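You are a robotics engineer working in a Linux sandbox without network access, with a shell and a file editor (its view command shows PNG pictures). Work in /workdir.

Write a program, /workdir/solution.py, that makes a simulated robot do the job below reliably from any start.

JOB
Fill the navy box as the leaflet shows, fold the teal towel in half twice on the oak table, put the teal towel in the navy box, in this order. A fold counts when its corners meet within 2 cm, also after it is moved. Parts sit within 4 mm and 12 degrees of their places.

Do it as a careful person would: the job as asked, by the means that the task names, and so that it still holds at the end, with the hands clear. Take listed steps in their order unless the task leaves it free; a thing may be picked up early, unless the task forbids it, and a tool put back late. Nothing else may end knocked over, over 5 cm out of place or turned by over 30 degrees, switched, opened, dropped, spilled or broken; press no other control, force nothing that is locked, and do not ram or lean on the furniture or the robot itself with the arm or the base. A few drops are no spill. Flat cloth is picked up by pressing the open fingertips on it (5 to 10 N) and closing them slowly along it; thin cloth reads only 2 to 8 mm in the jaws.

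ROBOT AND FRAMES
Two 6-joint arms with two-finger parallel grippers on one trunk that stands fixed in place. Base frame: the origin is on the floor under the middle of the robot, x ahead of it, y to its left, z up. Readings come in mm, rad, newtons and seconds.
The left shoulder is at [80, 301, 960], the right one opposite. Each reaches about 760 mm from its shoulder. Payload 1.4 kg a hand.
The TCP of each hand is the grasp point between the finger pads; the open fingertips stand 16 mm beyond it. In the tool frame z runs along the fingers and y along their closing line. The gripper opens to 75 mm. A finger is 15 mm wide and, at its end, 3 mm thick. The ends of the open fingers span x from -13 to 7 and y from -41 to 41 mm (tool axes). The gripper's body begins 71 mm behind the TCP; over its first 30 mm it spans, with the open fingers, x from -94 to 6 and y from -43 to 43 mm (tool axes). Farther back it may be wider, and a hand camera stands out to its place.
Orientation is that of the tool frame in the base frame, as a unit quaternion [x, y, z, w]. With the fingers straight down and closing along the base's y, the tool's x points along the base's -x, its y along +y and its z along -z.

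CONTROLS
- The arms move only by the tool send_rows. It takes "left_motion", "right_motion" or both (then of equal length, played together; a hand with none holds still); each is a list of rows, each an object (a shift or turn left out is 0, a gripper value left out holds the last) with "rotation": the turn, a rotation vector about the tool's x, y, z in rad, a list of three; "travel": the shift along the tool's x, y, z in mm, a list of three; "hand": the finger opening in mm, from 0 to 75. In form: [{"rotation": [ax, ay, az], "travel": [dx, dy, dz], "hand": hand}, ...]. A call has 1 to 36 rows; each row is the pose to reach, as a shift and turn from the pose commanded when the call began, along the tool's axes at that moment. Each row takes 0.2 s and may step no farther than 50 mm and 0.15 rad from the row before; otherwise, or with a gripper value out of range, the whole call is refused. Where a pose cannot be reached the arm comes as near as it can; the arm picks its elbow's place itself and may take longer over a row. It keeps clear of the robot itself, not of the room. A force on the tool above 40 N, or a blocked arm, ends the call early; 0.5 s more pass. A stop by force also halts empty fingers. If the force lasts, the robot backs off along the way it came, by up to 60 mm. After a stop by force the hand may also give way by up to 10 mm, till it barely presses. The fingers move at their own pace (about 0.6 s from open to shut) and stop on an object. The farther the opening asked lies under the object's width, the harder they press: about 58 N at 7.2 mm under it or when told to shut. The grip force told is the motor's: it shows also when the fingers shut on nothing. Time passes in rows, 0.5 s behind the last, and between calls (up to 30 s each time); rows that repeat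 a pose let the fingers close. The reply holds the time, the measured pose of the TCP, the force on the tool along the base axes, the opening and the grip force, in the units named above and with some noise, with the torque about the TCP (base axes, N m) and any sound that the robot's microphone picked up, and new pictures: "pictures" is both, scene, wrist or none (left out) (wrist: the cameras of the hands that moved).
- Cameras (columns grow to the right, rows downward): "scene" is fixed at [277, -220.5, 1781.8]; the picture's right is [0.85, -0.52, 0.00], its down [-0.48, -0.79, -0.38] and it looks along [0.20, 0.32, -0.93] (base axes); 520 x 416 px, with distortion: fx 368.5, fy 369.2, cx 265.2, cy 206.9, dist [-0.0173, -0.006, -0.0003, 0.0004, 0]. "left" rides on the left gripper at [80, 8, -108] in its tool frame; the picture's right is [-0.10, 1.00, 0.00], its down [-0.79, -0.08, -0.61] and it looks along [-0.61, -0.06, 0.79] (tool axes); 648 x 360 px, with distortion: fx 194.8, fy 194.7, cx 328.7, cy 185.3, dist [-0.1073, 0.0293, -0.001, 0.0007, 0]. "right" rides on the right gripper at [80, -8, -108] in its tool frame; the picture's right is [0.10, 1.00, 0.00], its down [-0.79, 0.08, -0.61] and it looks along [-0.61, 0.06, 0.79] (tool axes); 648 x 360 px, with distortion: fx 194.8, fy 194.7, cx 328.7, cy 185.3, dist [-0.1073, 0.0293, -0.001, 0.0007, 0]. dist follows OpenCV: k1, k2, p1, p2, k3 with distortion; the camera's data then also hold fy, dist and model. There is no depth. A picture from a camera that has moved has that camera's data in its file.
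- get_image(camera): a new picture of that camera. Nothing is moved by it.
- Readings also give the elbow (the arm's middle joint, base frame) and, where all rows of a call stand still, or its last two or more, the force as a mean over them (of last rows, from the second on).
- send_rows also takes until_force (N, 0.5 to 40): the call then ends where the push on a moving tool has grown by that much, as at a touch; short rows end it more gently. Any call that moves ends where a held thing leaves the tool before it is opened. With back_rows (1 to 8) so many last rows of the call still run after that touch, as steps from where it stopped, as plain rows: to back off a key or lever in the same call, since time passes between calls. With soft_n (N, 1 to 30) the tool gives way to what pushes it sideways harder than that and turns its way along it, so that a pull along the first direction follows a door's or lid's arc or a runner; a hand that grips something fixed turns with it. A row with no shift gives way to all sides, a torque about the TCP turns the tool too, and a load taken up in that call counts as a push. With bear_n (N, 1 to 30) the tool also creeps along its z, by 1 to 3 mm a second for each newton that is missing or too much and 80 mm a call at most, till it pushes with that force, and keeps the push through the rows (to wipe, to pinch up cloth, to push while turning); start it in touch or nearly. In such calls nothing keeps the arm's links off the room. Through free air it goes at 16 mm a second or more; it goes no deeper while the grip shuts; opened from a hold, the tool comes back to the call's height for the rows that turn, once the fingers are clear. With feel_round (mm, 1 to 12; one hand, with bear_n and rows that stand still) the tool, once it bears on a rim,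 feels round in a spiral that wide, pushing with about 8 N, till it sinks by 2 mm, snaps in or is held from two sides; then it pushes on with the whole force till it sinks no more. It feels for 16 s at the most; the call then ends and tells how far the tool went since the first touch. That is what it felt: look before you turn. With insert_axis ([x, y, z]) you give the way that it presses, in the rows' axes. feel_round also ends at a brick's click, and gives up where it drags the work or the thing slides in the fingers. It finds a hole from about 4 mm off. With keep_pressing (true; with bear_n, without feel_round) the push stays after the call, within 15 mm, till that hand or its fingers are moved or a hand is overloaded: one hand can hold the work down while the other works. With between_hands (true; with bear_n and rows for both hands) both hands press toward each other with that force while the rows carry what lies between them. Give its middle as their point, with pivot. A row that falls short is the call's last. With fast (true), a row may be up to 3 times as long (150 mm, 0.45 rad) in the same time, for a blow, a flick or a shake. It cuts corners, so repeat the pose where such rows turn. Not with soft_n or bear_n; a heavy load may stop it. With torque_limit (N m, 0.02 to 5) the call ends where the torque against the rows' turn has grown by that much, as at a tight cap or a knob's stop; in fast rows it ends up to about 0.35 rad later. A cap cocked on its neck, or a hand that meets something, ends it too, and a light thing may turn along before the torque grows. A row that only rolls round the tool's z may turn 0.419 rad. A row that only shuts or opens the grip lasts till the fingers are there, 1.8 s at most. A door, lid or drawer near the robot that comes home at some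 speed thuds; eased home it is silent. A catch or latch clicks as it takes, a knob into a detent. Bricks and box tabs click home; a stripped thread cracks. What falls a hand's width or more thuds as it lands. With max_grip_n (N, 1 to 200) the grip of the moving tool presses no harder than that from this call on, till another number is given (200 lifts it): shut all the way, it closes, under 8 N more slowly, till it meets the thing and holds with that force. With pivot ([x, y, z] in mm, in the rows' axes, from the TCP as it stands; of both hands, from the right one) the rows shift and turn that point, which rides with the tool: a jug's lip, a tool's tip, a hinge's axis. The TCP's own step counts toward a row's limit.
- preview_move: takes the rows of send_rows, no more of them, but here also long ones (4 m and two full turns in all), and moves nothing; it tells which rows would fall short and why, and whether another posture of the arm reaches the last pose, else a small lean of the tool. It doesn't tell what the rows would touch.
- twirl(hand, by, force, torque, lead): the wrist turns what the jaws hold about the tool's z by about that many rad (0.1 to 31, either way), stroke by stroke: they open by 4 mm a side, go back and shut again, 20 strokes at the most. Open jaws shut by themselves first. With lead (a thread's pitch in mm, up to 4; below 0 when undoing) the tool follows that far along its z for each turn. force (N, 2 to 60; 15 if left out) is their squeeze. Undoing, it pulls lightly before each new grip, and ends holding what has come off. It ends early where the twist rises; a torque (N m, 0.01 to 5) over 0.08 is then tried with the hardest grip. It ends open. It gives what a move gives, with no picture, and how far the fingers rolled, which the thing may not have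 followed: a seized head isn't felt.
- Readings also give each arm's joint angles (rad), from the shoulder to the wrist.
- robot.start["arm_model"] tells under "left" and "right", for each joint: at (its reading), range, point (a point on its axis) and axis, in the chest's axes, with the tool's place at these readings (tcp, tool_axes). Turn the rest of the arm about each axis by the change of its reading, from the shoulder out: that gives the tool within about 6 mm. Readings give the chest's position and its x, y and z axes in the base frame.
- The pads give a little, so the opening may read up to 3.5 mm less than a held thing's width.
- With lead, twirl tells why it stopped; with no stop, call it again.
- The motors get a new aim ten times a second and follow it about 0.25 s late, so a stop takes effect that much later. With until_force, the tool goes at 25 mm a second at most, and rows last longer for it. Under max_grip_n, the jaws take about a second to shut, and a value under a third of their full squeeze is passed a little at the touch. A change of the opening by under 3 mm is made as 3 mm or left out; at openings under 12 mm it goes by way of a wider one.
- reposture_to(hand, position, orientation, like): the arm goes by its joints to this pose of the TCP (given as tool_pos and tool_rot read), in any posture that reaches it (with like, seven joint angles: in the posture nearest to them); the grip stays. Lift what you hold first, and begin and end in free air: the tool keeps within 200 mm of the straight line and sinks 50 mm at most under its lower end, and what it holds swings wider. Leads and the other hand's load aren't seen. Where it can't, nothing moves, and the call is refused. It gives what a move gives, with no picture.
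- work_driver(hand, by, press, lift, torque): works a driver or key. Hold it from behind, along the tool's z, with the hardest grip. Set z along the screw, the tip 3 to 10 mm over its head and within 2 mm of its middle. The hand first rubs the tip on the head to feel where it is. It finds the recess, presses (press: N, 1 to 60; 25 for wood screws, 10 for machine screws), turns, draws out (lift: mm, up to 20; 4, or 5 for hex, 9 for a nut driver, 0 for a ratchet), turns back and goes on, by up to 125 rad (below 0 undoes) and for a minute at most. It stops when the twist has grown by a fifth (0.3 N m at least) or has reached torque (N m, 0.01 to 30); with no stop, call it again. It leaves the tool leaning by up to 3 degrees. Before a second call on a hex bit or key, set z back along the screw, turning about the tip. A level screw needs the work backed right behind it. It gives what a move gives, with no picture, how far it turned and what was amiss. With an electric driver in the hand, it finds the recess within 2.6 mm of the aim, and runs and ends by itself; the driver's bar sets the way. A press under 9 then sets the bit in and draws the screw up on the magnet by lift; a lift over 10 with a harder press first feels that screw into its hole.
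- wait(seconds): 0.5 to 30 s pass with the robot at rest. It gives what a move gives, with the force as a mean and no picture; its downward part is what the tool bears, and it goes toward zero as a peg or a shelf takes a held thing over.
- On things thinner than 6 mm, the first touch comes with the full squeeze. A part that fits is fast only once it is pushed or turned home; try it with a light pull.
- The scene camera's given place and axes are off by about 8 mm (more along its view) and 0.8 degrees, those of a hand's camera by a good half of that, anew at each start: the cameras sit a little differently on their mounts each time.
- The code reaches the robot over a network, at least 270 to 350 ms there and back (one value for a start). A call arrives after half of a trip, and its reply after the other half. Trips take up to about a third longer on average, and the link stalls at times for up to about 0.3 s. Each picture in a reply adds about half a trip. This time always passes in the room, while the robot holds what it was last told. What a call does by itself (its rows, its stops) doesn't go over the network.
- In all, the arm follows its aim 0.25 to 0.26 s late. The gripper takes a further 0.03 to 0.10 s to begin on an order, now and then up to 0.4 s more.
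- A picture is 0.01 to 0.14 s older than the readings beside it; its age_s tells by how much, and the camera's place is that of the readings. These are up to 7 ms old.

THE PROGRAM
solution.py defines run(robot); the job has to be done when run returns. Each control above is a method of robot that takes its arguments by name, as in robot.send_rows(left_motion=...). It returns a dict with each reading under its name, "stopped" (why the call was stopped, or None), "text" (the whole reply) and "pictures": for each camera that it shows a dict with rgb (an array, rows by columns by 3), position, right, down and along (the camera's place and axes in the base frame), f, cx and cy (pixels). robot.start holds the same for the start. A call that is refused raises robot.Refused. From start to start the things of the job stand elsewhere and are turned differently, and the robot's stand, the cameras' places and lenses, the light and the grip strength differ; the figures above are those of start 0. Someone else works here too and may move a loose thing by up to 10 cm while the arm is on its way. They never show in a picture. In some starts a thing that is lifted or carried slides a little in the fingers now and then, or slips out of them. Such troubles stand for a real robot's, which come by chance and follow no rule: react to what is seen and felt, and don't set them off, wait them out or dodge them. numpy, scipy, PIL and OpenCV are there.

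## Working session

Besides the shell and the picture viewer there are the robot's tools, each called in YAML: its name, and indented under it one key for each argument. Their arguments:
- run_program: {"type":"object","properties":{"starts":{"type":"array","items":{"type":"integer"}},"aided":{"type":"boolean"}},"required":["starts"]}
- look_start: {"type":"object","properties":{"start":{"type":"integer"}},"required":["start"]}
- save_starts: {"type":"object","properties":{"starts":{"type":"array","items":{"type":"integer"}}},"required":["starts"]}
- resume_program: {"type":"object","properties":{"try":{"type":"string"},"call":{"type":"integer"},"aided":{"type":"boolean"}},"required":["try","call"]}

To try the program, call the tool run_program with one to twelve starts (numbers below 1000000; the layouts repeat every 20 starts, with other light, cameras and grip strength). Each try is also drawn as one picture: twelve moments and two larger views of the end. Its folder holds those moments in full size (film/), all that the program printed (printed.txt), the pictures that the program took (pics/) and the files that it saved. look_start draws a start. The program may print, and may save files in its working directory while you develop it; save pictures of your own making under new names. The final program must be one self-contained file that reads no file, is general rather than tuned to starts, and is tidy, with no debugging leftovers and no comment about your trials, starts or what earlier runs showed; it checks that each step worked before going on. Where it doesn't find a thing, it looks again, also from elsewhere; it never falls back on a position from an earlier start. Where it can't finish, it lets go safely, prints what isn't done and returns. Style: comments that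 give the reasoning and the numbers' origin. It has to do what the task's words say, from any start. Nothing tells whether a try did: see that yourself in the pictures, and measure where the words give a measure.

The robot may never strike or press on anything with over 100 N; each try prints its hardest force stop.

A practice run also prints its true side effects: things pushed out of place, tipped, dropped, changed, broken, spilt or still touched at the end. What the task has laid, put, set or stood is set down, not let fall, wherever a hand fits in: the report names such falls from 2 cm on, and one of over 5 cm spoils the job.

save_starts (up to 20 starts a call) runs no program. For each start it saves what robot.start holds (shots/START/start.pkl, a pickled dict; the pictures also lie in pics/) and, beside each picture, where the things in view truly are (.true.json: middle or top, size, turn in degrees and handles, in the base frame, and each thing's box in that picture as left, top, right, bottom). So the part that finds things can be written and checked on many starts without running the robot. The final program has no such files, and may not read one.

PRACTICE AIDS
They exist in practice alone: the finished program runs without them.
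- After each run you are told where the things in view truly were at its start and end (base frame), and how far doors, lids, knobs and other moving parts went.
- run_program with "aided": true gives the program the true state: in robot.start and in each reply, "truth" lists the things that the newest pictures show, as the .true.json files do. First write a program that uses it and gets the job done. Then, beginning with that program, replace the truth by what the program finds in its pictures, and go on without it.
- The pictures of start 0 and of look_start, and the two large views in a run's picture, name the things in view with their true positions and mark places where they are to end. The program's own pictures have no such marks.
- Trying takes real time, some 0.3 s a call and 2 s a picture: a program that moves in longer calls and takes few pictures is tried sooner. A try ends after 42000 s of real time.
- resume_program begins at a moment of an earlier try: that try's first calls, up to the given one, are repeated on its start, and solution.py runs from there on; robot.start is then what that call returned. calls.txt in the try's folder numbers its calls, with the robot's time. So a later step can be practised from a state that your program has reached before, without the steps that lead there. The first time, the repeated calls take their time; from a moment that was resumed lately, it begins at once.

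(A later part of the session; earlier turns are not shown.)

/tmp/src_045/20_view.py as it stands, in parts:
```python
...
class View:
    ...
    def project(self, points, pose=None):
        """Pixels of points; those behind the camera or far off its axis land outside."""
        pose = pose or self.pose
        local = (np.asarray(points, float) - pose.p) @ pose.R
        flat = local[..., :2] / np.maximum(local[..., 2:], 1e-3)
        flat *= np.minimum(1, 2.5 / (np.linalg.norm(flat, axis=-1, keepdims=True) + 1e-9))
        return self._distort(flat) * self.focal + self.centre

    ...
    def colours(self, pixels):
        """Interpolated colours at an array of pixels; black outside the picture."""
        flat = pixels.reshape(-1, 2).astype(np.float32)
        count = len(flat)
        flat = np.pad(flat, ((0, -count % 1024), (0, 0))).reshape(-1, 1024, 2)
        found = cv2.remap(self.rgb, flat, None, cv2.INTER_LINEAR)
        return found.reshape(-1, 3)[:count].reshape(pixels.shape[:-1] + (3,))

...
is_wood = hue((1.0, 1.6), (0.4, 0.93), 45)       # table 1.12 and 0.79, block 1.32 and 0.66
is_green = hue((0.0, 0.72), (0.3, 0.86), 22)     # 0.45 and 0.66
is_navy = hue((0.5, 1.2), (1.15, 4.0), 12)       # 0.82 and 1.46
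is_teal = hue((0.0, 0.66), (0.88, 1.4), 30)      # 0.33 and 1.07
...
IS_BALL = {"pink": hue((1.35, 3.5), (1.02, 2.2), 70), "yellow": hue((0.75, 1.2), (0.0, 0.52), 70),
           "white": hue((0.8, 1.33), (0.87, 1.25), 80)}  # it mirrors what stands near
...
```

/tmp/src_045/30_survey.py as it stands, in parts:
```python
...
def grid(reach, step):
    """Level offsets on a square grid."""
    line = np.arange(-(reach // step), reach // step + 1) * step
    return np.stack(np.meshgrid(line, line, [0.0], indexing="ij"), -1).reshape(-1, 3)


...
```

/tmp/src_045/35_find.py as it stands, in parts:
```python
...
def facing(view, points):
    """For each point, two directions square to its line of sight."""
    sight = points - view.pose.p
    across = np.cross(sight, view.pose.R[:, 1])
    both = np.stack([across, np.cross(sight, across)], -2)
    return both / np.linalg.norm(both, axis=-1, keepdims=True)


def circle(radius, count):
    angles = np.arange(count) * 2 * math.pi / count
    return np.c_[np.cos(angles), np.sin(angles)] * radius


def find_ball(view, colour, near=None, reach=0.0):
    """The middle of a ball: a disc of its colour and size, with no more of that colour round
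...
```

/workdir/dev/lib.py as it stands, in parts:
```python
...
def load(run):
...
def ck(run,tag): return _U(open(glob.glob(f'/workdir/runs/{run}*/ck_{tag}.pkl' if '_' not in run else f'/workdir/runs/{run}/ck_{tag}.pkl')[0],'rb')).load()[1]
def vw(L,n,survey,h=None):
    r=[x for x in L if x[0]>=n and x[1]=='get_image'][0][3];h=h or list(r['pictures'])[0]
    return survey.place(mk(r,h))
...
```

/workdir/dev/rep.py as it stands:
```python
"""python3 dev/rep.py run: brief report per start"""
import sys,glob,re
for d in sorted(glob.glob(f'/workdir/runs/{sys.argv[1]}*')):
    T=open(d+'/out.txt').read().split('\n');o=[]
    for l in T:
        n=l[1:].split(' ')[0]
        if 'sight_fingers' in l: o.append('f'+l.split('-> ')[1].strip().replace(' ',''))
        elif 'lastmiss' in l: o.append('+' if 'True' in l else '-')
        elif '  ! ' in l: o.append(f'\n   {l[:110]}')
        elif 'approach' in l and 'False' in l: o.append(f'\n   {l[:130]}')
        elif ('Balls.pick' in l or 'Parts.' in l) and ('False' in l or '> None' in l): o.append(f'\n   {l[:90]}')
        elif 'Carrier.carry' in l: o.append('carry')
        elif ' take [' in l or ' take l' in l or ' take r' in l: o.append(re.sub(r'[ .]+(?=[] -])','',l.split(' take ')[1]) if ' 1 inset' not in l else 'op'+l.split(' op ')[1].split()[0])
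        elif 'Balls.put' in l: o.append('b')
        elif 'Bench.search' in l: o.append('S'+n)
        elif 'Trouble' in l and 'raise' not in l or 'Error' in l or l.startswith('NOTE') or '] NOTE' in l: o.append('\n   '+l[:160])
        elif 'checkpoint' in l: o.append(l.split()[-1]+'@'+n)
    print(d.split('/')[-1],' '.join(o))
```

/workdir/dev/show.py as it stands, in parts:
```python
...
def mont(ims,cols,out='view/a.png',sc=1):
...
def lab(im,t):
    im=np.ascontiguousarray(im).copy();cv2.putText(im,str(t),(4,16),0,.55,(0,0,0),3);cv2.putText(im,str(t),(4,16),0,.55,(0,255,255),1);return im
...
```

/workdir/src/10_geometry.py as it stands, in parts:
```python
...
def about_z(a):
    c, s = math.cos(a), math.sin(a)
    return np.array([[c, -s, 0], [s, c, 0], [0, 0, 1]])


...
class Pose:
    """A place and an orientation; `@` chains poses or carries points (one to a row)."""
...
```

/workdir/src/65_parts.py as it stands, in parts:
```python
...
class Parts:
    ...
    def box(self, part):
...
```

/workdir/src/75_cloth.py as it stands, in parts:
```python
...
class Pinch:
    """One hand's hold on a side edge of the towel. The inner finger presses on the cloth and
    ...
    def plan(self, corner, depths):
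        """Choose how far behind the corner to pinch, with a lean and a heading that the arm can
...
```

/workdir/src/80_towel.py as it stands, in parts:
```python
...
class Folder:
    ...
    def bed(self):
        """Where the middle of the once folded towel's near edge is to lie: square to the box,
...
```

```bash
cd /workdir
cat dev/flip.py; cat exp/t1.py; cat dev/calls.py; python3 dev/rep.py 067 | grep -v NOTE | cut -c1-330
```

```text
"""per flip: true bite at contact, tip at release vs true left corner, result"""
from lib import *
for run in sys.argv[1:]:
  for d in sorted(glob.glob(f'/workdir/runs/{run}*')):
    name=d.split('/')[-1];T=[l for l in open(d+'/out.txt') if ' 2 inset' in l]
    if not T: continue
    n0=int(T[-1][1:].split()[0]);h='left' if ' l 2' in T[-1] else 'right';L=load(name)
    f=ck(name,sorted(x.split('ck_')[1][:-4] for x in glob.glob(d+'/ck_[tf][0-9]*'))[-1]);S=f.rig.survey;OFF=f.bench.OFF
    def tr(n,dirn):
        for m,_,_,r in (L if dirn>0 else L[::-1]):
            t=[t for t in r.get('truth',[]) if t['name']=='teal towel'] if r['pictures'] and (m-n)*dirn>=0 else 0
            if t: return np.array(t[0]['own_corners'])+OFF
    R={n:r for n,_,_,r in L};tip=lambda n:S.tool(h,joints_of(h,R[n][h+'_joint angles']))@[6,R[n][h+'_gripper_width']/2,16]
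    C0=tr(n0,-1);C1=tr(n0+5,1);v=vw(L,n0+2,S);seen=cloth_corner(v,Pose([*(C0[2:].mean(0)[:2]+[70,0]),740]),np.array([-70,190,6.]),30)
    r=lambda x:str(np.round(x).astype(int).tolist()).replace(' ','')
    print(name,'R',r((C0[1]-C0[2])[:2]),'bite',r((tip(n0-1)-C0[2])[:2]),'skid',r((tip(n0)-tip(n0-1))[:2]),R[n0][h+'_gripper_width'],R[n0+3][h+'_gripper_width'],'seen',None if seen is None else r((seen-C0[3])[:2]),'end',r(tip(n0+3)-C0[3]),'moved',r((C1[3]-C0[3])[:2]),'3rd',r((C1[1]-C1[3])[:2]),'top',r((C1[2]-C1[3])[:2]))
def stage(f,k):
    try: (f.first_fold,f.second_fold,f.lay_in_box)[k]()
    except Lost: say('LOST');f.put_down();f.find();raise
    f.find();C=truec()
    ex=''
    if k==0:
        d=np.round(C[0]-C[3]),np.round(C[1]-C[2]);ex=f'L{d[0][:2]} R{d[1][:2]} gap{(f.bench.box.inv()@C[1:3])[:,1].min()-125:.0f}'
    else: ex=rel(F2)
    if k==2: ex+=f' bay{(f.bench.box.inv()@f.frame.p-BAY_MIDDLE)[:2].round()}'
    say('STAGE',k,f.size.round(),ex);checkpoint(f'f{k+1}',f)
def run(robot):
    bench=Bench(robot);bench.look_round();setoff(bench);Carrier(bench).put_aside();checkpoint('look',bench)
    f=Folder(bench);f.find();say('open',f.size.round())
    body(f)
"""python3 dev/calls.py RUN side a b: readings per call"""
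import sys;exec(open('/workdir/dev/lib.py').read())
run,side,a,b=sys.argv[1],sys.argv[2],int(sys.argv[3]),int(sys.argv[4])
import pickle
f=open(f'/workdir/runs/{run}/log.pkl','rb')
while True:
    try: n,name,kw,r=pickle.load(f)
    except Exception: break
    if a<=n<=b:
        if f'{side}_tool_pos' in r: print(n,name,len(kw.get(side+'_motion',[])),r[f'{side}_tool_pos'],'F',r[f'{side}_ft_force'],'T',r[f'{side}_ft_torque'],'w',r[f'{side}_gripper_width'],r[f'{side}_finger_force'],(r['stopped'] or '')[:50])
        else: print(n,name,kw)
067_start10 S2 f([-8.5,-5.6,6.3]) f([-8.5,-5.6,6.4]) f([1.0,3.9,6.0]) f([0.9,3.9,6.2]) S30 look@30 carry block@55 b b 
   [89 174] Arm.approach (P[709.1 350.1 772.6]y-176.0,8,3.00) -> False [2.7, 0.1, 5.2] [ 0.2  0.6 -0.2] droop[2.9, -2.4, 3.7] 
   [90 176] Balls.pick (left,yellow) -> False  b b b b balls@145 - + - + - + - + - + + parts@243 carry filled@270 
067_start11 S4 f([1.7,-5.7,9.2]) f([1.7,-5.7,9.3]) f([-7.6,3.0,6.5]) f([-7.5,3.0,6.4]) S35 look@35 carry block@60 b b b b 
   [120 238] Balls.pick (left,white) -> False  S126 
   [126 248] Balls.pick (left,white) -> False  b b balls@156 - + - + - + - + - + - + parts@258 carry filled@286 
067_start12 S2 f([-1.3,5.1,0.5]) f([-1.4,5.1,0.6]) f([-1.4,-2.7,1.8]) f([-1.4,-2.7,1.8]) S30 look@30 carry block@55 b b b b b b balls@138 - + + + + + + parts@224 carry filled@250 
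067_start14 S2 f([1.9,-7.4,4.3]) f([1.8,-7.4,4.3]) f([2.1,2.4,-1.6]) f([2.1,2.4,-1.5]) S30 look@30 carry block@55 b b b b b b balls@138 - + - + + - + - + - + parts@240 carry filled@267 
   [308 606]   ! stopped in row 14 (left hand): the held thing left the tool; the commanded pose is now the measu l 2 inset [58 60] tip [61 45] op 5.8 F 8.0 0.20/0.0 
067_start15 S4 f([-5.0,3.1,-1.4]) f([-5.2,3.1,-1.6]) f([-0.2,1.1,2.0]) f([-0.2,1.2,2.1]) S33 look@33 carry block@57 b b b b b b balls@140 - + - + - + 
067_start16 S2 f([1.6,-0.6,-1.2]) f([1.6,-0.5,-1.3]) f([2.7,-3.1,-1.0]) f([2.8,-3.1,-1.1]) S30 look@30 carry block@54 b b b b S114 
   [114 225] Balls.pick (left,white) -> False  
   [116 231] Balls.pick (left,white) -> False  b b balls@143 + - + + + - + + parts@233 carry filled@260 
067_start17 S2 f([2.7,0.7,-6.2]) f([2.7,0.7,-6.1]) f([-3.8,-1.3,5.2]) f([-3.9,-1.3,5.5]) S30 look@30 carry block@55 b b b b b b balls@138 - + + + + + + parts@232 carry filled@257 
067_start18 S2 f([8.1,-2.8,-5.4]) f([8.1,-2.8,-5.4]) f([2.3,-0.2,-1.2]) f([2.2,-0.2,-1.2]) S30 look@30 carry block@55 b b b b b b balls@139 + + + + + + parts@227 carry filled@254 
067_start20 S2 f([0.0,0.1,1.6]) f([0.1,0.1,1.5]) f([2.0,-0.3,-0.8]) f([2.0,-0.4,-1.0]) S30 look@30 carry block@55 S59 
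   [59 117] Balls.pick (left,pink) -> False  b b b b S122 
   [122 246] Balls.pick (left,white) -> False  b b balls@149 + - + + + - + + parts@238 carry filled@263 
067_start5 S2 f([6.9,-0.4,-9.0]) f([7.1,-0.4,-9.1]) f([4.3,2.5,2.5]) f([4.3,2.4,2.7]) S30 look@30 carry block@55 b b b b b b balls@138 - + + + + + + parts@225 carry filled@250 
067_start7 S2 f([-0.4,-0.3,-1.1]) f([-0.5,-0.3,-1.0]) f([-3.1,4.4,2.0]) f() f() f([-3.1,4.3,2.1]) S34 look@34 block@34 b b b b balls@88 + + + + + + parts@174 carry filled@197 
067_start9 S2 f([-1.7,-3.1,-4.9]) f([-1.8,-3.2,-5.1]) f([3.7,-1.5,-6.0]) f([3.5,-1.5,-5.9]) S30 look@30 carry block@55 S61 
   [61 116] Balls.pick (left,pink) -> False  S67 
   [67 127] Balls.pick (left,pink) -> False  b b b b b b balls@151 + + - + - + - + - + parts@243 carry filled@270 
```

```bash
cd /workdir && python3 dev/flip.py 067 064 065 066 | cut -c5-; python3 dev/calls.py 067_start17 left 296 304
```

```text
start10 R [-8,12] bite [53,57] skid [6,-10] 8.1 6.7 seen [1,0] end [62,-45,20] moved [-2,-7] 3rd [2,3] top [6,-5]
start11 R [-10,16] bite [53,47] skid [5,-18] 7.4 6.6 seen [-2,-12] end [59,-60,19] moved [-3,-17] 3rd [-3,-3] top [7,-3]
start12 R [-5,13] bite [52,62] skid [5,-16] 10.6 9.1 seen [-2,-9] end [57,-57,19] moved [-3,-19] 3rd [-2,-3] top [-1,-9]
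start14 R [-5,12] bite [63,43] skid [-2,-1] 5.8 5.4 seen [-1,-2] end [55,-51,18] moved [-2,-9] 3rd [-2,1] top [2,-6]
start16 R [-7,13] bite [55,64] skid [5,-7] 8.2 5.9 seen [-2,2] end [62,-44,19] moved [-3,-6] 3rd [-2,-2] top [4,-5]
start17 R [-9,17] bite [50,56] skid [2,-18] 3.8 3.8 seen [-5,6] end [59,-41,20] moved [-1,-3] 3rd [-11,-15] top [3,-26]
start18 R [-7,14] bite [54,57] skid [6,-11] 7.8 6.7 seen [-5,3] end [57,-43,20] moved [-2,-6] 3rd [-2,1] top [8,-1]
start20 R [-6,13] bite [59,56] skid [1,-17] 10.4 6.2 seen [-2,-5] end [59,-52,20] moved [-1,-15] 3rd [3,11] top [4,-4]
start5 R [-9,13] bite [52,59] skid [4,-7] 8.7 6.8 seen [-9,8] end [52,-44,19] moved [-1,-1] 3rd [-4,1] top [3,-7]
start7 R [-8,14] bite [50,60] skid [7,-14] 8.7 6.4 seen [-2,-2] end [58,-49,19] moved [-3,-11] 3rd [0,2] top [7,-4]
start9 R [-5,12] bite [53,60] skid [8,-12] 6.6 5.4 seen [-1,-5] end [61,-47,18] moved [-1,-15] 3rd [1,2] top [3,-6]
start6 R [-7,11] bite [51,55] skid [5,-20] 7.7 5.8 seen [-6,-13] end [53,-63,18] moved [-3,-21] 3rd [-4,0] top [0,-12]
start6 R [-7,11] bite [52,57] skid [5,-16] 7.4 5.8 seen [-9,-8] end [55,-59,19] moved [-2,-17] 3rd [-3,1] top [1,-9]
start6 R [-7,11] bite [51,57] skid [6,-15] 8.3 5.8 seen [-7,-7] end [58,-58,19] moved [-2,-16] 3rd [4,12] top [5,-9]
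296 send_rows 5 [467.3, -47.3, 804.5] F [-2.4, 3.8, 0.9] T [0.02, 0.04, 0.0] w 68.0 0.0 
297 send_rows 6 [467.1, -48.8, 765.7] F [-3.1, 3.5, 4.9] T [-0.13, 0.06, -0.03] w 68.0 0.1 
298 send_rows 2 [467.4, -48.3, 765.2] F [-1.5, 1.3, 6.2] T [-0.12, 0.01, -0.04] w 67.8 0.1 
299 send_rows 2 [467.8, -47.3, 764.7] F [-0.9, 0.5, 8.0] T [-0.25, -0.01, -0.07] w 67.8 0.1 
300 send_rows 18 [468.8, -37.5, 760.7] F [-1.1, -0.9, 5.8] T [-0.03, -0.04, 0.03] w 3.8 53.2 
301 send_rows 23 [448.3, 224.3, 858.0] F [0.1, -0.5, -0.5] T [0.16, 0.03, 0.03] w 3.8 52.9 
302 get_image {'camera': 'left'}
303 send_rows 12 [462.3, 286.6, 779.3] F [0.1, 0.2, 1.2] T [0.15, 0.01, -0.02] w 3.8 53.1 
304 send_rows 8 [461.9, 313.4, 794.7] F [-0.5, -0.4, 0.2] T [-0.02, 0.0, 0.03] w 32.0 0.1 
```

```bash
cd /workdir && cat > dev/drag.py <<'E'
"""per box carry: y offsets (2nd,3rd,top) at each picture from the 4-layer pinch on, and the bottom corner's move"""
from lib import *
for run in sys.argv[1:]:
  for d in sorted(glob.glob(f'/workdir/runs/{run}*')):
    name=d.split('/')[-1];T=[l for l in open(d+'/out.txt') if ' 4 inset' in l]
    if not T: continue
    n0=int(T[-1][1:].split()[0]);L=load(name);o=[];C0=None
    R={n:r for n,_,_,r in L}
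    for n,_,_,r in L:
        t=[t for t in r.get('truth',[]) if t['name']=='teal towel'] if r['pictures'] else 0
        if not t: continue
        C=np.array(t[0]['own_corners'])
        if n<n0: C0=C;continue
        if n<n0+10: o.append(str(np.round((C-C[3])[:3,1]-(C0-C0[3])[:3,1]).astype(int).tolist()).replace(' ','')+f'{(C-C0)[3,1]:.0f}')
    def ax(n):
        Rm=Rotation.from_quat(R[n]['right_tool_rot']).as_matrix();return f"{Rm[0,2]:.2f},{Rm[1,2]:.2f}/{R[n]['right_gripper_width']}"
    print(name[4:],' '.join(o),[ax(n) for n in (n0,n0+1,n0+3,n0+5) if 'right_tool_rot' in R[n]])
E
python3 dev/drag.py 067 064 065 066
```

```text
start10 [0,-1,-1]-1 [0,-1,0]-374 [-4,-3,-1]-585 ['0.31,0.30/8.1', '0.29,0.35/8.1', '0.29,0.21/8.1', '0.30,-0.25/7.8']
start11 [1,1,-5]8 [0,-2,-12]-285 [-10,-14,-22]-493 ['0.24,0.34/8.6', '0.25,0.41/7.4', '0.27,0.21/7.4', '0.26,-0.29/7.0']
start12 [0,-2,-2]-5 [0,-3,-4]-269 [-5,-10,-10]-476 ['0.18,0.29/8.7', '0.18,0.35/8.4', '0.18,0.20/8.4', '0.17,-0.27/8.4']
start14 [-1,-5,-7]2 [-1,-7,-8]-308 [-3,-12,-11]-513 ['0.24,0.36/8.5', '0.22,0.40/8.2', '0.22,0.23/8.2', '0.23,-0.26/8.2']
start16 [1,0,-1]-7 [0,-1,0]-333 [-6,-13,-13]-536 ['0.18,0.34/8.6', '0.18,0.40/8.2', '0.20,0.24/8.2', '0.21,-0.24/8.2']
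start17 [0,1,0]-7 [0,0,2]-308 [-13,-12,-9]-517 ['0.36,0.29/9.8', '0.34,0.35/9.2', '0.37,0.21/9.0', '0.35,-0.25/8.2']
start18 [0,-1,-2]0 [-1,-1,-1]-385 [-2,-4,1]-595 ['0.35,0.29/8.4', '0.34,0.33/8.2', '0.33,0.21/8.2', '0.33,-0.24/8.0']
start20 [0,-1,-2]-2 [0,0,-1]-324 [-6,-8,-6]-532 ['0.54,0.23/9.1', '0.52,0.28/8.8', '0.48,0.15/8.6', '0.48,-0.27/8.6']
start5 [0,0,-1]2 [-1,-1,0]-387 [1,-7,-3]-596 ['0.40,0.30/8.4', '0.38,0.35/8.0', '0.37,0.19/8.0', '0.37,-0.27/8.0']
start7 [1,0,-3]5 [1,0,-2]-272 [-15,-15,-19]-467 ['0.20,0.33/11.6', '0.19,0.39/11.3', '0.23,0.21/11.0', '0.37,-0.44/9.6']
start9 [0,0,-2]-2 [-1,-1,-1]-284 [-3,-2,-4]-487 ['0.20,0.29/8.8', '0.19,0.36/8.6', '0.19,0.20/8.6', '0.19,-0.28/8.6']
start6 [1,1,0]-5 [0,0,0]-359 [-5,-3,-1]-566 ['0.14,0.32/8.6', '0.14,0.39/8.5', '0.17,0.25/8.3', '0.18,-0.22/8.0']
start6 [0,-1,-1]1 [-1,-2,-2]-361 [-4,-3,-1]-571 ['0.20,0.33/9.1', '0.19,0.39/9.0', '0.21,0.25/9.0', '0.23,-0.22/9.0']
start6 [0,0,0]0 [-1,1,1]-367 [-5,-4,2]-577 ['0.22,0.33/8.6', '0.20,0.38/8.6', '0.21,0.24/8.5', '0.23,-0.23/8.3']
```

```bash
cd /workdir && cat dev/lib.py | head -30; cat > dev/bedlean.py <<'E'
from lib import *
f=ck('067_start17','t0');b=f.bench;print(b.box.p,f.bed().p)
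for dx in (0,-20):
  for more in (0,50,100,150):
    x,y,_=b.box@[28-165,125+70+190,0];bed=Pose([x+dx,y+more,740],about_z(b.box.yaw));o=[]
    for depth in (60,45):
        p=Pinch(b.rig.left,1,2);c=p.plan(bed@Pose([0,-190,0]),(depth,));o.append(f'd{depth} {p.lean:.2f}/{p.heading}')
    p=Pinch(b.rig.left,1,2);c=p.plan(bed@Pose([0,90,0]),(60,));o.append(f'end {p.lean:.2f}/{p.heading}')
    p=Pinch(b.rig.right,1,4);c=p.plan(bed,(70,));o.append(f'bend {p.lean:.2f}/{p.heading} {c:.1f}')
    print(dx,more,o)
E
python3 dev/bedlean.py; python3 - <<'E'
import json,glob
for s in range(20):
    t=json.load(open(glob.glob(f'/workdir/shots/{s}/**/*scene*.true.json',recursive=True)[0]))
    t=t if isinstance(t,list) else t.get('things',t)
    print(s,[[round(v) for v in x['top'][:2]] if 'top' in x else None for x in t if x['name']=='oak table'],end=' ')
E
```

```text
import glob,pickle,sys,json
for _f in sorted(glob.glob('/workdir/src/*.py')): exec(compile(open(_f).read(),_f,'exec'))
from show import mont,lab,scat
np.set_printoptions(precision=2,suppress=True,linewidth=170)
def load(run):
    import os
    f=open(glob.glob(f'/workdir/runs/{run}*/log.pkl' if '_' not in run else f'/workdir/runs/{run}/log.pkl')[0],'rb');L=[]
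    while True:
        try: n,name,kw,r=pickle.load(f)
        except EOFError: return L
        for v in r['pictures'].values(): v['rgb']=cv2.imdecode(v['rgb'],1)
        if name=='get_image': r={**L[-1][3],**r}
        L.append((n,name,kw,r))
def mk(r,h):
    v=View(h,r['pictures'][h])
    if h!='scene':
        v.joints=joints_of(h,r[h+'_joint angles']);v.read=forward(h,v.joints)[0];v.opening=r[h+'_gripper_width']
    return v
def old(run):
    return pickle.load(open(f'/workdir/runs/{run}/log.pkl','rb'))
def top(v,pose,z,xr,yr,sc=3):
    xs=np.arange(xr[0],xr[1],1/sc);ys=np.arange(yr[1],yr[0],-1/sc)
    P=np.stack(np.broadcast_arrays(xs[None,:],ys[:,None],z),-1)
    return np.clip(v.colours(v.project(pose@P)),0,255).astype(np.uint8)[...,::-1].copy()
def shot(s):
    st=pickle.load(open(f'/workdir/shots/{s}/start.pkl','rb'));T={}
    for c in('left','right','scene'):
        for t in json.load(open(f'/workdir/shots/{s}/pics/000_{c}.true.json'))['things']:
            if 'centre' in t: T[t['name']]=t
    return st,T
[ 559.44 -286.58  740.  ] [422.35 123.38 740.  ]
0 0 ['d60 0.55/-0.2', 'd45 0.65/0.0', 'end 0.20/0.0', 'bend 0.45/0.0 4.9']
0 50 ['d60 0.50/0.0', 'd45 0.45/0.0', 'end 0.20/0.0', 'bend 0.65/0.2 5.9']
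0 100 ['d60 0.30/0.0', 'd45 0.25/0.0', 'end 0.20/0.0', 'bend -0.60/0.6 inf']
0 150 ['d60 0.20/0.0', 'd45 0.20/0.0', 'end 0.20/0.0', 'bend -0.60/0.6 inf']
-20 0 ['d60 0.65/0.0', 'd45 0.60/0.0', 'end 0.20/0.0', 'bend 0.35/0.0 4.8']
-20 50 ['d60 0.40/0.0', 'd45 0.35/0.0', 'end 0.20/0.0', 'bend 0.60/0.0 5.1']
-20 100 ['d60 0.25/0.0', 'd45 0.20/0.0', 'end 0.20/0.0', 'bend -0.60/0.6 inf']
-20 150 ['d60 0.20/0.0', 'd45 0.20/0.0', 'end 0.20/0.0', 'bend -0.60/0.6 inf']
0 [[690, 50]] 1 [[640, 100]] 2 [[540, 50]] 3 [[640, 50]] 4 [[540, 100]] 5 [[640, 0]] 6 [[640, 0]] 7 [[590, -350]] 8 [[590, 50]] 9 [[590, 100]] 10 [[640, 0]] 11 [[590, 50]] 12 [[590, 100]] 13 [[640, 50]] 14 [[590, 50]] 15 [[540, 100]] 16 [[590, 50]] 17 [[690, 50]] 18 [[640, 0]] 19 [[540, 100]] 
```

```bash
cd /workdir && cat src/20_view.py | sed -n 1,135p; cat src/35_find.py; cat dev/pics.py; grep -n "Parts\.\|lastmiss" runs/067_start10/out.txt | cut -c1-70 | tail -12
```

```text
# ---------------------------------------------------------------- pictures

class View:
    """One picture with its lens; `pose` is the best estimate of where it was taken from."""

    def __init__(self, name, picture):
        self.name = name
        self.rgb = cv2.GaussianBlur(picture["rgb"].astype(np.float32), (0, 0), 0.6)
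        axes = np.array([picture["right"], picture["down"], picture["along"]], float).T
        self.told = Pose(picture["position"], Rotation.from_matrix(axes).as_matrix())
        self.pose = self.told
        self.focal = np.array([picture["f"], picture.get("fy", picture["f"])], float)
        self.centre = np.array([picture["cx"], picture["cy"]], float)
        self.lens = np.array(picture.get("dist", np.zeros(5)), float)
        self.size = np.array(self.rgb.shape[1::-1])
        # For a hand's camera: the tool's estimated pose, the arm's joints and the opening.
        self.tool = self.joints = self.opening = None

    def _distort(self, n):
        k1, k2, p1, p2, k3 = self.lens
        x, y = n[..., 0], n[..., 1]
        r = x * x + y * y
        gain = 1 + r * (k1 + r * (k2 + r * k3))
        return np.stack([x * gain + 2 * p1 * x * y + p2 * (r + 2 * x * x),
                         y * gain + 2 * p2 * x * y + p1 * (r + 2 * y * y)], -1)

    def project(self, points, pose=None):
        """Pixels of points; those behind the camera or far off its axis land outside."""
        pose = pose or self.pose
        local = (np.asarray(points, float) - pose.p) @ pose.R
        flat = local[..., :2] / np.maximum(local[..., 2:], 1e-3)
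        flat *= np.minimum(1, 2.5 / (np.linalg.norm(flat, axis=-1, keepdims=True) + 1e-9))
        return self._distort(flat) * self.focal + self.centre

    def rays(self, pixels):
        seen = (np.asarray(pixels, float) - self.centre) / self.focal
        flat = seen.copy()
        for _ in range(25):
            flat += 0.6 * (seen - self._distort(flat))
        rays = np.concatenate([flat, np.ones(flat.shape[:-1] + (1,))], -1) @ self.pose.R.T
        return rays / np.linalg.norm(rays, axis=-1, keepdims=True)

    def on_level(self, pixels, z):
        """Where the pixels' rays meet the level plane at height z."""
        rays = self.rays(pixels)
        return self.pose.p + rays * (z - self.pose.p[2]) / np.minimum(rays[..., 2:], -1e-3)

    def inside(self, pixels, border=2):
        return ((pixels >= border) & (pixels <= self.size - 1 - border)).all(-1)

    def behind_hand(self, points):
        """Which points the camera's own gripper hides, judged where their rays pass its front."""
        if self.tool is None:
            return np.zeros(points.shape[:-1], bool)
        eye, local = self.tool.inv() @ self.pose.p, self.tool.inv() @ points
        share = (eye[0] - 6) / np.maximum(eye[0] - local[..., 0], 1e-3)
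        _, y, z = np.moveaxis(eye + (local - eye) * share[..., None], -1, 0)
        beside = np.abs(y) - self.opening / 2
        finger = (z < 19) & (beside > -3 - (16 - z) * 0.12) & (beside < 6 + (16 - z) * 0.45)
        return (share < 1) & (finger | (z < -45) & (np.abs(y) < 75))

    def colours(self, pixels):
        """Interpolated colours at an array of pixels; black outside the picture."""
        flat = pixels.reshape(-1, 2).astype(np.float32)
        count = len(flat)
        flat = np.pad(flat, ((0, -count % 1024), (0, 0))).reshape(-1, 1024, 2)
        found = cv2.remap(self.rgb, flat, None, cv2.INTER_LINEAR)
        return found.reshape(-1, 3)[:count].reshape(pixels.shape[:-1] + (3,))

    def scale(self, point):
        """Pixels to a millimetre at this point."""
        return self.focal[0] / norm(point - self.pose.p)


# Colours are told by red and blue as shares of green, which the light's brightness leaves alone.
# The bounds lie well outside the things' own shares, as a colour cast shifts these by a tenth.

def channels(rgb):
    return rgb[..., 0], rgb[..., 1], rgb[..., 2]


def hue(red, blue, darkest):
    def test(rgb):
        r, g, b = channels(rgb)
        return ((r >= red[0] * g) & (r <= red[1] * g) & (b >= blue[0] * g) & (b <= blue[1] * g)
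                & (np.maximum(np.maximum(r, g), b) > darkest))
    return test


is_wood = hue((1.0, 1.6), (0.4, 0.93), 45)       # table 1.12 and 0.79, block 1.32 and 0.66
is_green = hue((0.0, 0.72), (0.3, 0.86), 22)     # 0.45 and 0.66
is_navy = hue((0.5, 1.2), (1.15, 4.0), 12)       # 0.82 and 1.46
is_teal = hue((0.0, 0.66), (0.88, 1.4), 30)      # 0.33 and 1.07
is_orange = hue((1.65, 9.0), (0.0, 0.8), 60)     # 2.1 and 0.5
is_pale = hue((0.8, 1.12), (0.86, 1.2), 105)     # the towel's stripes
IS_BALL = {"pink": hue((1.35, 3.5), (1.02, 2.2), 70), "yellow": hue((0.75, 1.2), (0.0, 0.52), 70),
           "white": hue((0.8, 1.33), (0.87, 1.25), 80)}  # it mirrors what stands near


def is_grey(rgb):
    return rgb.max(-1) - rgb.min(-1) < 0.2 * rgb.max(-1) + 6


# A contrast rates the colours just inside and just outside a supposed edge. It gives the
# strength of the step and whether these colours can belong to that edge at all.

def hole_in_insert(inner, outer):
    step = outer[..., 1] - inner[..., 1]
    return step, is_green(outer) & (step > 0.12 * outer[..., 1])


def rim_of_box(inner, outer):
    step = outer[..., 1] - inner[..., 1]
    return step / 2, (is_wood(outer) | is_teal(outer)) & (inner[..., 2] > inner[..., 0]) & (step > 25)


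def hole_in_block(inner, outer):
    step = outer[..., 0] - inner[..., 0]
    return step, is_wood(outer) & (step > 0.12 * outer[..., 0]) & (inner[..., 0] > inner[..., 2])


def rim_of(is_thing, least=14):
    def contrast(inner, outer):
        step = np.linalg.norm(outer - inner, axis=-1)
        return step / 2, is_thing(inner) & (step > least)
    return contrast


def finger_edge(inner, outer):
    step = np.linalg.norm(outer - inner, axis=-1)
    paler = outer.max(-1) > inner.max(-1) + 12
    return step, paler & (~is_grey(outer) | is_pale(outer)) & (step > 25)



# ---------------------------------------------------------------- finding things anywhere

CELL = 5.0
# All that the arms can reach of the table, and a margin, as a map with a point for each cell.
TABLE_MAP = np.stack(np.meshgrid(np.arange(100, 900, CELL), np.arange(-1000, 1000, CELL), [TABLE_Z],
                                 indexing="ij"), -1)[:, :, 0]
STENCIL = grid(240, CELL).reshape(97, 97, 3)


def within(points, middle, size):
    return (np.abs(points[..., :2] - middle) < np.array(size) / 2).all(-1)


def area_against(inside, outside):
    """Weights that give the mean over one area less the mean over another."""
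    return inside / inside.sum() - outside / outside.sum()


def best_match(view, height, layers, stencils, angles, enough):
    """Lay a picture flat at a height over the table, split it into layers of colour and slide
    a stencil over each. Gives the pose where they score best, or None below `enough`."""
    maps = layers(view.colours(view.project(TABLE_MAP + UP * height)))
    best = (enough, None)
    for angle in angles:
        score = sum(cv2.filter2D(layer.astype(np.float32), -1, weights.astype(np.float32),
                                 borderType=cv2.BORDER_CONSTANT)
                    for layer, weights in zip(maps, stencils(STENCIL @ about_z(angle))))
        if score.max() > best[0]:
            best = (score.max(), Pose(TABLE_MAP.reshape(-1, 3)[score.argmax()], about_z(angle)))
    return best[1]


FULL_TURN = np.radians(np.arange(-180, 180, 5))


def find_box(view):
    """A green insert beside a navy bay; the leaflet's pictures of them are far too small."""
    def stencils(at):
        insert = within(at, (-100, 0), (122, 242))
        return (area_against(insert, within(at, (-100, 0), (162, 282)) & ~insert) * 0.6,
                area_against(within(at, (61, 0), (200, 242)), insert) * 0.4)

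    return best_match(view, INSERT_TOP, lambda rgb: (is_green(rgb), is_navy(rgb)), stencils, FULL_TURN, 0.55)


def find_block(view):
    """Redder wood than the table, with three dark cups along one side."""
    def layers(rgb):
        wood = is_wood(rgb)
        if not wood.any():
            return wood, wood
        red, blue = rgb[..., 0] + 5, rgb[..., 2] + 5
        warmth = np.log(red / blue) - np.median(np.log(red / blue)[wood])  # the block's is 0.3
        return (np.clip(warmth / 0.25, 0, 1) * ~IS_BALL["yellow"](rgb),
                np.clip(2.2 - red / np.median(red[wood]) / 0.4, 0, 1) * (red > blue))

    def stencils(at):
        top = within(at, 0, BLOCK_SIZE[:2])
        cups = sum(np.linalg.norm((at - cup)[..., :2], axis=-1) < CUP_R for cup in BLOCK_CUPS) > 0
        return (area_against(top, within(at, 0, BLOCK_SIZE[:2] + 40) & ~top) * 0.6,
                area_against(cups, top & ~cups) * 0.4)

    return best_match(view, BLOCK_TOP, layers, stencils, FULL_TURN, 0.45)


def find_towel(view, size, enough=0.55):
    """A teal oblong of this size, its first side pointing away from the robot."""
    def stencils(at):
        cloth = within(at, 0, size)
        return [area_against(cloth, within(at, 0, size + 40) & ~cloth)]

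    return best_match(view, LAYER, lambda rgb: [is_teal(rgb)], stencils,
                      np.radians(np.arange(-44, 45, 2)), enough)


def facing(view, points):
    """For each point, two directions square to its line of sight."""
    sight = points - view.pose.p
    across = np.cross(sight, view.pose.R[:, 1])
    both = np.stack([across, np.cross(sight, across)], -2)
    return both / np.linalg.norm(both, axis=-1, keepdims=True)


def circle(radius, count):
    angles = np.arange(count) * 2 * math.pi / count
    return np.c_[np.cos(angles), np.sin(angles)] * radius


def find_ball(view, colour, near=None, reach=0.0):
    """The middle of a ball: a disc of its colour and size, with no more of that colour round
    it, that lies on the table or on one of the things. None if there is no such disc."""
    is_ball = IS_BALL[colour]
    spots = TABLE_MAP.reshape(-1, 3) + UP * BALL_R if near is None else near + grid(reach, 3.0)
    spots = spots[is_ball(view.colours(view.project(spots)))]
    if not len(spots):
        return None
    disc, ring = np.vstack([circle(7, 6), circle(16, 14)]), circle(31, 20)
    inner, outer = (view.colours(view.project(spots[:, None] + offsets @ facing(view, spots)))
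                    for offsets in (disc, ring))
    ground = (is_wood(outer) | is_teal(outer) | is_green(outer) | is_navy(outer)).mean(1)
    score = is_ball(inner).mean(1) - is_ball(outer).mean(1) + np.minimum(ground - 0.6, 0)
    if score.max() < 0.55:
        return None
    best = spots[score.argmax()]
    middle = spots[(score > score.max() - 0.1) & (np.linalg.norm(spots - best, axis=1) < 20)].mean(0)
    across = facing(view, middle)
    rim = Outline.ring(middle, BALL_R, 32, np.c_[across.T, np.cross(*across)])
    # Its size in the picture tells its distance, so a ball that sits higher comes out right too.
    fit = fit_edges(view, lambda shift: rim.placed(Pose(shift)).drawn(view), [6, 6, 4], rim_of(is_ball, 25))
    if fit.used.sum() >= 13:
        return middle + fit.values
    return middle if view.name == "scene" else None
"""python3 dev/pics.py run cols scale cams n n-m ... [crop=x0,y0,x1,y1] [scrop=...]"""
from lib import *
L=load(sys.argv[1]);cams=sys.argv[4];crop={};ns=[]
for x in sys.argv[5:]:
    if '=' in x: crop[x.split('=')[0]]=[int(v) for v in x.split('=')[1].split(',')]
    else: ns+=list(range(int(x.split('-')[0]),int(x.split('-')[-1])+1))
ims=[];sc=float(sys.argv[3])
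for n,name,kw,r in L:
    if n in ns:
        for h,p in r['pictures'].items():
            if h[0] not in cams: continue
            im=p['rgb'][...,::-1];c=crop.get('scrop' if h=='scene' else 'crop')
            if c: im=im[c[1]:c[3],c[0]:c[2]]
            ims.append(lab(cv2.resize(im,None,fx=sc,fy=sc,interpolation=cv2.INTER_CUBIC if sc>1 else cv2.INTER_AREA),f'{n}{h[0]}'))
mont(ims,int(sys.argv[2]))
78:[193 374] Parts.insert (tee 3,[[0.1, 0.0, -0.0], [2.0, 0.0, 70.0]])
82:[204 390] Parts.take (tee 4) -> [[-2.4, 0.0, -0.9], [-1.7, 0.0, 69.
83:[207 398]    lastmiss None tip [-3.3, 4.5, 68.9] False at [-1.3, 0.
84:[211 406]    lastmiss None tip [-2.8, 5.0, 67.9] True at [-2.6, 0.5
85:[211 406] Parts.insert (tee 4,[[-2.4, 0.0, -0.9], [-1.7, 0.0, 69.1]
87:[220 421] Parts.take (pitch repairer) -> [[-1.5, 0.0, -1.2], [-1.6,
88:[223 429]    lastmiss None tip [-1.6, 0.0, 70.8] False at [-2.4, -1
89:[227 436]    lastmiss None tip [-1.5, -0.0, 68.8] True at [-2.9, -1
90:[227 436] Parts.insert (pitch repairer,[[-1.5, 0.0, -1.2], [-1.6, 0
92:[236 451] Parts.take (ball marker) -> [[-0.3, 0.0, 20.4], [-6.5, 0.
93:[241 462]    lastmiss None tip [-0.3, -0.0, 40.4] True at [-0.5, -0
94:[241 462] Parts.insert (ball marker,[[-0.3, 0.0, 20.4], [-6.5, 0.0,
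```

```bash
cd /workdir && cat dev/ed.py; grep -n "station\|needed\|carry" runs/067_start15/out.txt | cut -c1-200; grep -n -B3 -A3 "Balls.pick.*False" runs/067_start11/out.txt runs/067_start20/out.txt runs/067_start9/out.txt | grep look_again | cut -c10-170
```

```text
def sub(path,*pairs):
    s=open(path).read()
    for a,b in zip(pairs[::2],pairs[1::2]):
        assert s.count(a)==1,(path,s.count(a),a[:60]);s=s.replace(a,b)
    open(path,'w').write(s)
def between(path,a,b,new):
    s=open(path).read();i=s.index(a);j=s.index(b,i) if b else len(s)
    open(path,'w').write(s[:i]+new+s[j:])
10:[33 72] Carrier.needed () -> True T[375.0, 432.0, 751.0]t0z[740.0, 762.0] droop[0. 0. 0.] z960
11:[33 72] Carrier.station () -> P[330.  50. 746.]y19.6 T[375.0, 432.0, 751.0]t0z[740.0, 762.0] droop[0. 0. 0.] z960
18:[57 113] Carrier.carry (P[330.  50. 746.]y19.6) -> None T[327.0, 50.0, 756.0]t0z[744.0, 767.0] droop[0. 0. 0.] z817
84:[218 416] Carrier.carry (P[376.9 439.8 740. ]y-0.3) -> None T[378.0, 432.0, 751.0]t0z[740.0, 762.0] droop[0. 0. 0.] z810
start11/out.txt-42-[117 230] Balls.look_again (right,yellow) -> [380.9, -272.5, 779.1] T[377.0, -285.0, 777.0]t20z[747.0, 806.0]
start11/out.txt-44-[120 238] Balls.look_again (left,white) -> [704.5, 449.6, 757.0] T[678.0, 444.0, 761.0]t0z[740.0, 783.0]
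start11/out.txt-46-[122 241] Balls.look_again (left,white) -> [686.6, 445.1, 764.5] T[678.0, 444.0, 761.0]t0z[740.0, 783.0]
start11/out.txt-48-[126 248] Balls.look_again (left,white) -> None T[678.0, 444.0, 761.0]t0z[740.0, 783.0]
start11/out.txt-50-[128 253] Balls.look_again (left,white) -> [703.5, 449.4, 759.6] T[678.0, 444.0, 761.0]t0z[740.0, 783.0]
start11/out.txt-51-[130 256] Balls.look_again (left,white) -> [687.1, 447.3, 766.9] T[678.0, 444.0, 761.0]t0z[740.0, 783.0]
start20/out.txt-21-[59 117] Balls.look_again (left,pink) -> None T[489.0, 522.0, 761.0]t0z[740.0, 783.0]
start20/out.txt-23-[61 121] Balls.look_again (left,pink) -> [479.1, 523.7, 761.9] T[489.0, 522.0, 761.0]t0z[740.0, 783.0]
start20/out.txt-24-[63 123] Balls.look_again (left,pink) -> [479.4, 524.2, 761.5] T[489.0, 522.0, 761.0]t0z[740.0, 783.0]
start20/out.txt-47-[118 238] Balls.look_again (left,white) -> [727.6, 385.2, 765.2] T[735.0, 385.0, 761.0]t0z[740.0, 783.0]
start20/out.txt-49-[122 246] Balls.look_again (left,white) -> None T[735.0, 385.0, 761.0]t0z[740.0, 783.0]
start20/out.txt-51-[124 251] Balls.look_again (left,white) -> [726.6, 385.3, 764.6] T[735.0, 385.0, 761.0]t0z[740.0, 783.0]
start20/out.txt-52-[126 253] Balls.look_again (left,white) -> [727.9, 386.1, 765.3] T[735.0, 385.0, 761.0]t0z[740.0, 783.0]
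start9/out.txt-20-[57 110] Balls.look_again (left,pink) -> [638.5, 580.3, 762.5] T[629.0, 578.0, 761.0]t0z[740.0, 783.0]
start9/out.txt-22-[61 116] Balls.look_again (left,pink) -> None T[629.0, 578.0, 761.0]t0z[740.0, 783.0]
start9/out.txt-24-[63 121] Balls.look_again (left,pink) -> [637.7, 579.9, 764.2] T[629.0, 578.0, 761.0]t0z[740.0, 783.0]
start9/out.txt-26-[67 127] Balls.look_again (left,pink) -> None T[629.0, 578.0, 761.0]t0z[740.0, 783.0]
start9/out.txt-28-[69 131] Balls.look_again (left,pink) -> [638.1, 581.3, 763.0] T[629.0, 578.0, 761.0]t0z[740.0, 783.0]
start9/out.txt-29-[71 133] Balls.look_again (left,pink) -> [639.6, 581.6, 763.0] T[629.0, 578.0, 761.0]t0z[740.0, 783.0]
```

```bash
cd /workdir && cat > dev/x.py <<'E'
from lib import *
ims=[]
for run,ns in (('067_start11',(120,122,124)),('067_start20',(57,120)),('067_start9',(59,65)),('067_start16',(112,))):
    L=load(run)
    for n,name,kw,r in L:
        if n in ns and 'left' in r['pictures']: ims.append(lab(r['pictures']['left']['rgb'][60:260,204:454,::-1].copy(),f'{run[9:]}:{n}'))
mont(ims,4)
E
python3 dev/x.py; sed -n 30,60p dev/lib.py
```

```text
    return st,T
class _U(pickle.Unpickler):
    def persistent_load(self,k): return None if k in('robot','none') else globals()[k[2:]]
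def ck(run,tag): return _U(open(glob.glob(f'/workdir/runs/{run}*/ck_{tag}.pkl' if '_' not in run else f'/workdir/runs/{run}/ck_{tag}.pkl')[0],'rb')).load()[1]
def vw(L,n,survey,h=None):
    r=[x for x in L if x[0]>=n and x[1]=='get_image'][0][3];h=h or list(r['pictures'])[0]
    return survey.place(mk(r,h))
def draw(v,pts,crop,sc=6,cols=((0,255,255),(255,0,255),(255,255,0),(0,0,255))):
    im=cv2.resize(np.clip(v.rgb,0,255).astype(np.uint8)[crop[1]:crop[3],crop[0]:crop[2],::-1],None,fx=sc,fy=sc,interpolation=cv2.INTER_CUBIC)
    for P,c in zip(pts,cols):
        for p in np.atleast_2d(P): cv2.circle(im,tuple(int(x) for x in (p-crop[:2]+0.5)*sc),1,c,-1)
    return im
def aims(L,h):
    """per send_rows call of this arm: n, list of aim joints per row, reading joints"""
    aim=forward(h,joints_of(h,L[0][3][h+'_joint angles']))[0];out=[]
    for n,name,kw,r in L[1:]:
        q=joints_of(h,r[h+'_joint angles'])
        if name=='send_rows' and h+'_motion' in kw:
            ps=[aim@Pose(x['travel'],turn(x['rotation'])) for x in kw[h+'_motion']]
            out.append((n,[inverse(h,aim)]+[inverse(h,p) for p in ps],q,r));aim=ps[-1]
        if name=='reposture_to' and kw['hand']==h: aim=Pose(kw['position'],Rotation.from_quat(kw['orientation']).as_matrix())
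        elif name=='send_rows' and r['stopped']: aim=forward(h,q)[0]
    return out
```

View /workdir/view/a.png

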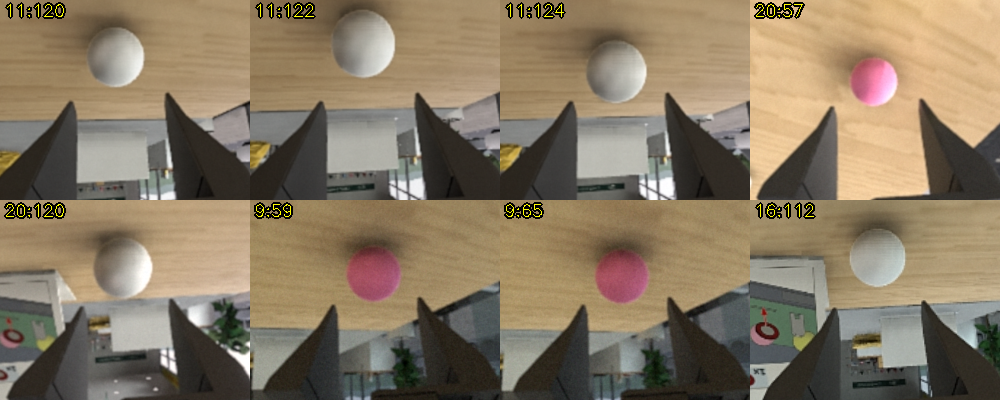

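```bash
cd /workdir && cat > dev/x.py <<'E'
from lib import *
for run,n,col,T in (('067_start11',124,'white',[686,445,762]),('067_start20',57,'pink',[479,524,761]),('067_start20',120,'white',[728,385,762]),('067_start9',59,'pink',[638,580,762]),('067_start16',112,'white',[693,350,761])):
    L=load(run);b=ck(run,'balls')[0];v=vw(L,n,b.survey);near=np.array(T,float);is_ball=IS_BALL[col]
    spots=near+grid(45,3.0)
    disc, ring = np.vstack([circle(7, 6), circle(16, 14)]), circle(31, 20)
    inner, outer = (v.colours(v.project(spots[:, None] + o @ facing(v, spots))) for o in (disc, ring))
    ground = (is_wood(outer) | is_teal(outer) | is_green(outer) | is_navy(outer)).mean(1)
    sc=is_ball(inner).mean(1) - is_ball(outer).mean(1) + np.minimum(ground - 0.6, 0);k=sc.argmax()
    print(run,n,sc[k].round(2),is_ball(inner[k]).mean(),is_ball(outer[k]).mean(),ground[k],find_ball(v,col,near,45),inner[k][~is_ball(inner[k])][::3].round().tolist())
E
python3 dev/x.py; sed -n 135,243p src/20_view.py
```

```text
067_start11 124 1.0 1.0 0.0 1.0 [690.14 445.76 764.71] []
067_start20 57 0.9 0.9 0.0 1.0 [477.99 522.29 762.06] [[169.0, 95.0, 96.0]]
067_start20 120 0.75 1.0 0.25 0.8 [729.12 385.92 764.63] []
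067_start9 59 1.0 1.0 0.0 1.0 [636.64 581.8  763.35] []
067_start16 112 1.0 1.0 0.0 1.0 [712.98 353.84 757.25] []


def assorted(*pieces):
    """Join pairs of an outline and its contrast into one such pair."""
    ends = np.cumsum([len(outline.points) for outline, _ in pieces])

    def contrast(inner, outer):
        ratings = [rate(inner[..., end - len(outline.points):end, :],
                        outer[..., end - len(outline.points):end, :])
                   for (outline, rate), end in zip(pieces, ends)]
        return tuple(np.concatenate(rating, -1) for rating in zip(*ratings))

    return Outline.joined([outline for outline, _ in pieces]), contrast


class Outline:
    """Points on a thing's edges, each with the edge's direction and the way outward."""

    def __init__(self, points, along, outward):
        self.points, self.along, self.outward = points, along, outward

    @classmethod
    def ring(cls, centre, radius, count, axes=np.eye(3)):
        a = (np.arange(count) + 0.5) * 2 * math.pi / count
        outward = np.c_[np.cos(a), np.sin(a), 0 * a] @ axes.T
        return cls(centre + outward * radius, np.cross(axes[:, 2], outward), outward)

    @classmethod
    def line(cls, start, end, count, outward):
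        start, end = np.array(start, float), np.array(end, float)
        share = (np.arange(count)[:, None] + 0.5) / count
        return cls(start + share * (end - start), np.tile(unit(end - start), (count, 1)),
                   np.tile(np.array(outward, float), (count, 1)))

    @classmethod
    def oblong(cls, centre, size_x, size_y, spacing):
        """A level rectangle; corners are left out, as blur rounds them."""
        sides = []
        for out, run, half, length in (((1, 0, 0), (0, 1, 0), size_x / 2, size_y),
                                       ((0, 1, 0), (1, 0, 0), size_y / 2, size_x)):
            reach = np.array(run) * max(length / 2 - 2, 1)
            for outward in (np.array(out), -np.array(out)):
                middle = centre + outward * half
                count = max(2, int(length / spacing))
                sides.append(cls.line(middle - reach, middle + reach, count, outward))
        return cls.joined(sides)

    @classmethod
    def joined(cls, parts):
        return cls(*(np.vstack([getattr(part, name) for part in parts])
                     for name in ("points", "along", "outward")))

    def placed(self, pose):
        return Outline(pose @ self.points, self.along @ pose.R.T, self.outward @ pose.R.T)

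    def drawn(self, view, pose=None):
        """The points' pixels and the outward normals in the picture."""
        pixels = view.project(self.points, pose)
        run = view.project(self.points + self.along * 0.2, pose) - pixels
        out = view.project(self.points + self.outward * 0.2, pose) - pixels
        normals = run[:, ::-1] * [1, -1] / (np.linalg.norm(run, axis=1, keepdims=True) + 1e-9)
        return pixels, normals * np.where((normals * out).sum(1) < 0, -1, 1)[:, None]


def find_edges(view, pixels, normals, reach, contrast):
    """Seek each edge within `reach` pixels along its normal: (pixels found, which count)."""
    fine = 0.25
    steps = np.arange(-reach - 1.25, reach + 1.26, fine)
    colours = view.colours(pixels + normals * steps[:, None, None])
    strength, fitting = (rating.T for rating in contrast(colours[:-10], colours[10:]))
    rows = np.arange(len(pixels))
    best = np.clip(np.where(fitting, strength, -1).argmax(1), 1, strength.shape[1] - 2)
    before, peak, after = (strength[rows, best + k] for k in (-1, 0, 1))
    shift = 0.5 * (before - after) / np.minimum(before - 2 * peak + after, -1e-6)
    found = pixels + normals * (steps[best + 5] + np.clip(shift, -1, 1) * fine)[:, None]
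    good = fitting[rows, best] & (peak >= before) & (peak >= after) & view.inside(found, 4)
    return found, good


class Fit:
    """Result of fitting numbers to edges: the numbers, their information, the edges used."""

    def __init__(self, values, information, used):
        self.values, self.information, self.used = values, information, used


EDGE_NOISE = 0.35  # px, scatter of one edge point


def fit_edges(view, draw, sigma, contrast, reaches=(4, 2.5, 1.5, 1.5), start=None):
    """Find the numbers (prior: zero, give or take sigma) for which draw(numbers), an outline's
    pixels and normals, lies on the picture's edges. Hidden stretches count as outliers."""
    sigma = np.asarray(sigma, float)
    values = np.zeros(len(sigma)) if start is None else np.array(start, float)
    for reach in reaches:
        pixels, normals = draw(values)
        found, good = find_edges(view, pixels, normals, reach, contrast)
        slopes = np.stack([((draw(values + step)[0] - pixels) * normals).sum(1) / step.max()
                           for step in np.diag(sigma * 0.01)], 1)
        gaps = ((found - pixels) * normals).sum(1)
        change = np.zeros(len(sigma))
        for tolerance in np.geomspace(reach, 1.5 * EDGE_NOISE, 6):
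            left = gaps - slopes @ change
            weights = good / (1 + (left / tolerance) ** 2) ** 2 / EDGE_NOISE ** 2
            information = slopes.T @ (slopes * weights[:, None])
            change = np.linalg.solve(information + np.diag(sigma ** -2),
                                     slopes.T @ (weights * gaps) - values / sigma ** 2)
        values = values + change
    return Fit(values, information, good & (np.abs(gaps - slopes @ change) < 2.5 * EDGE_NOISE))
```

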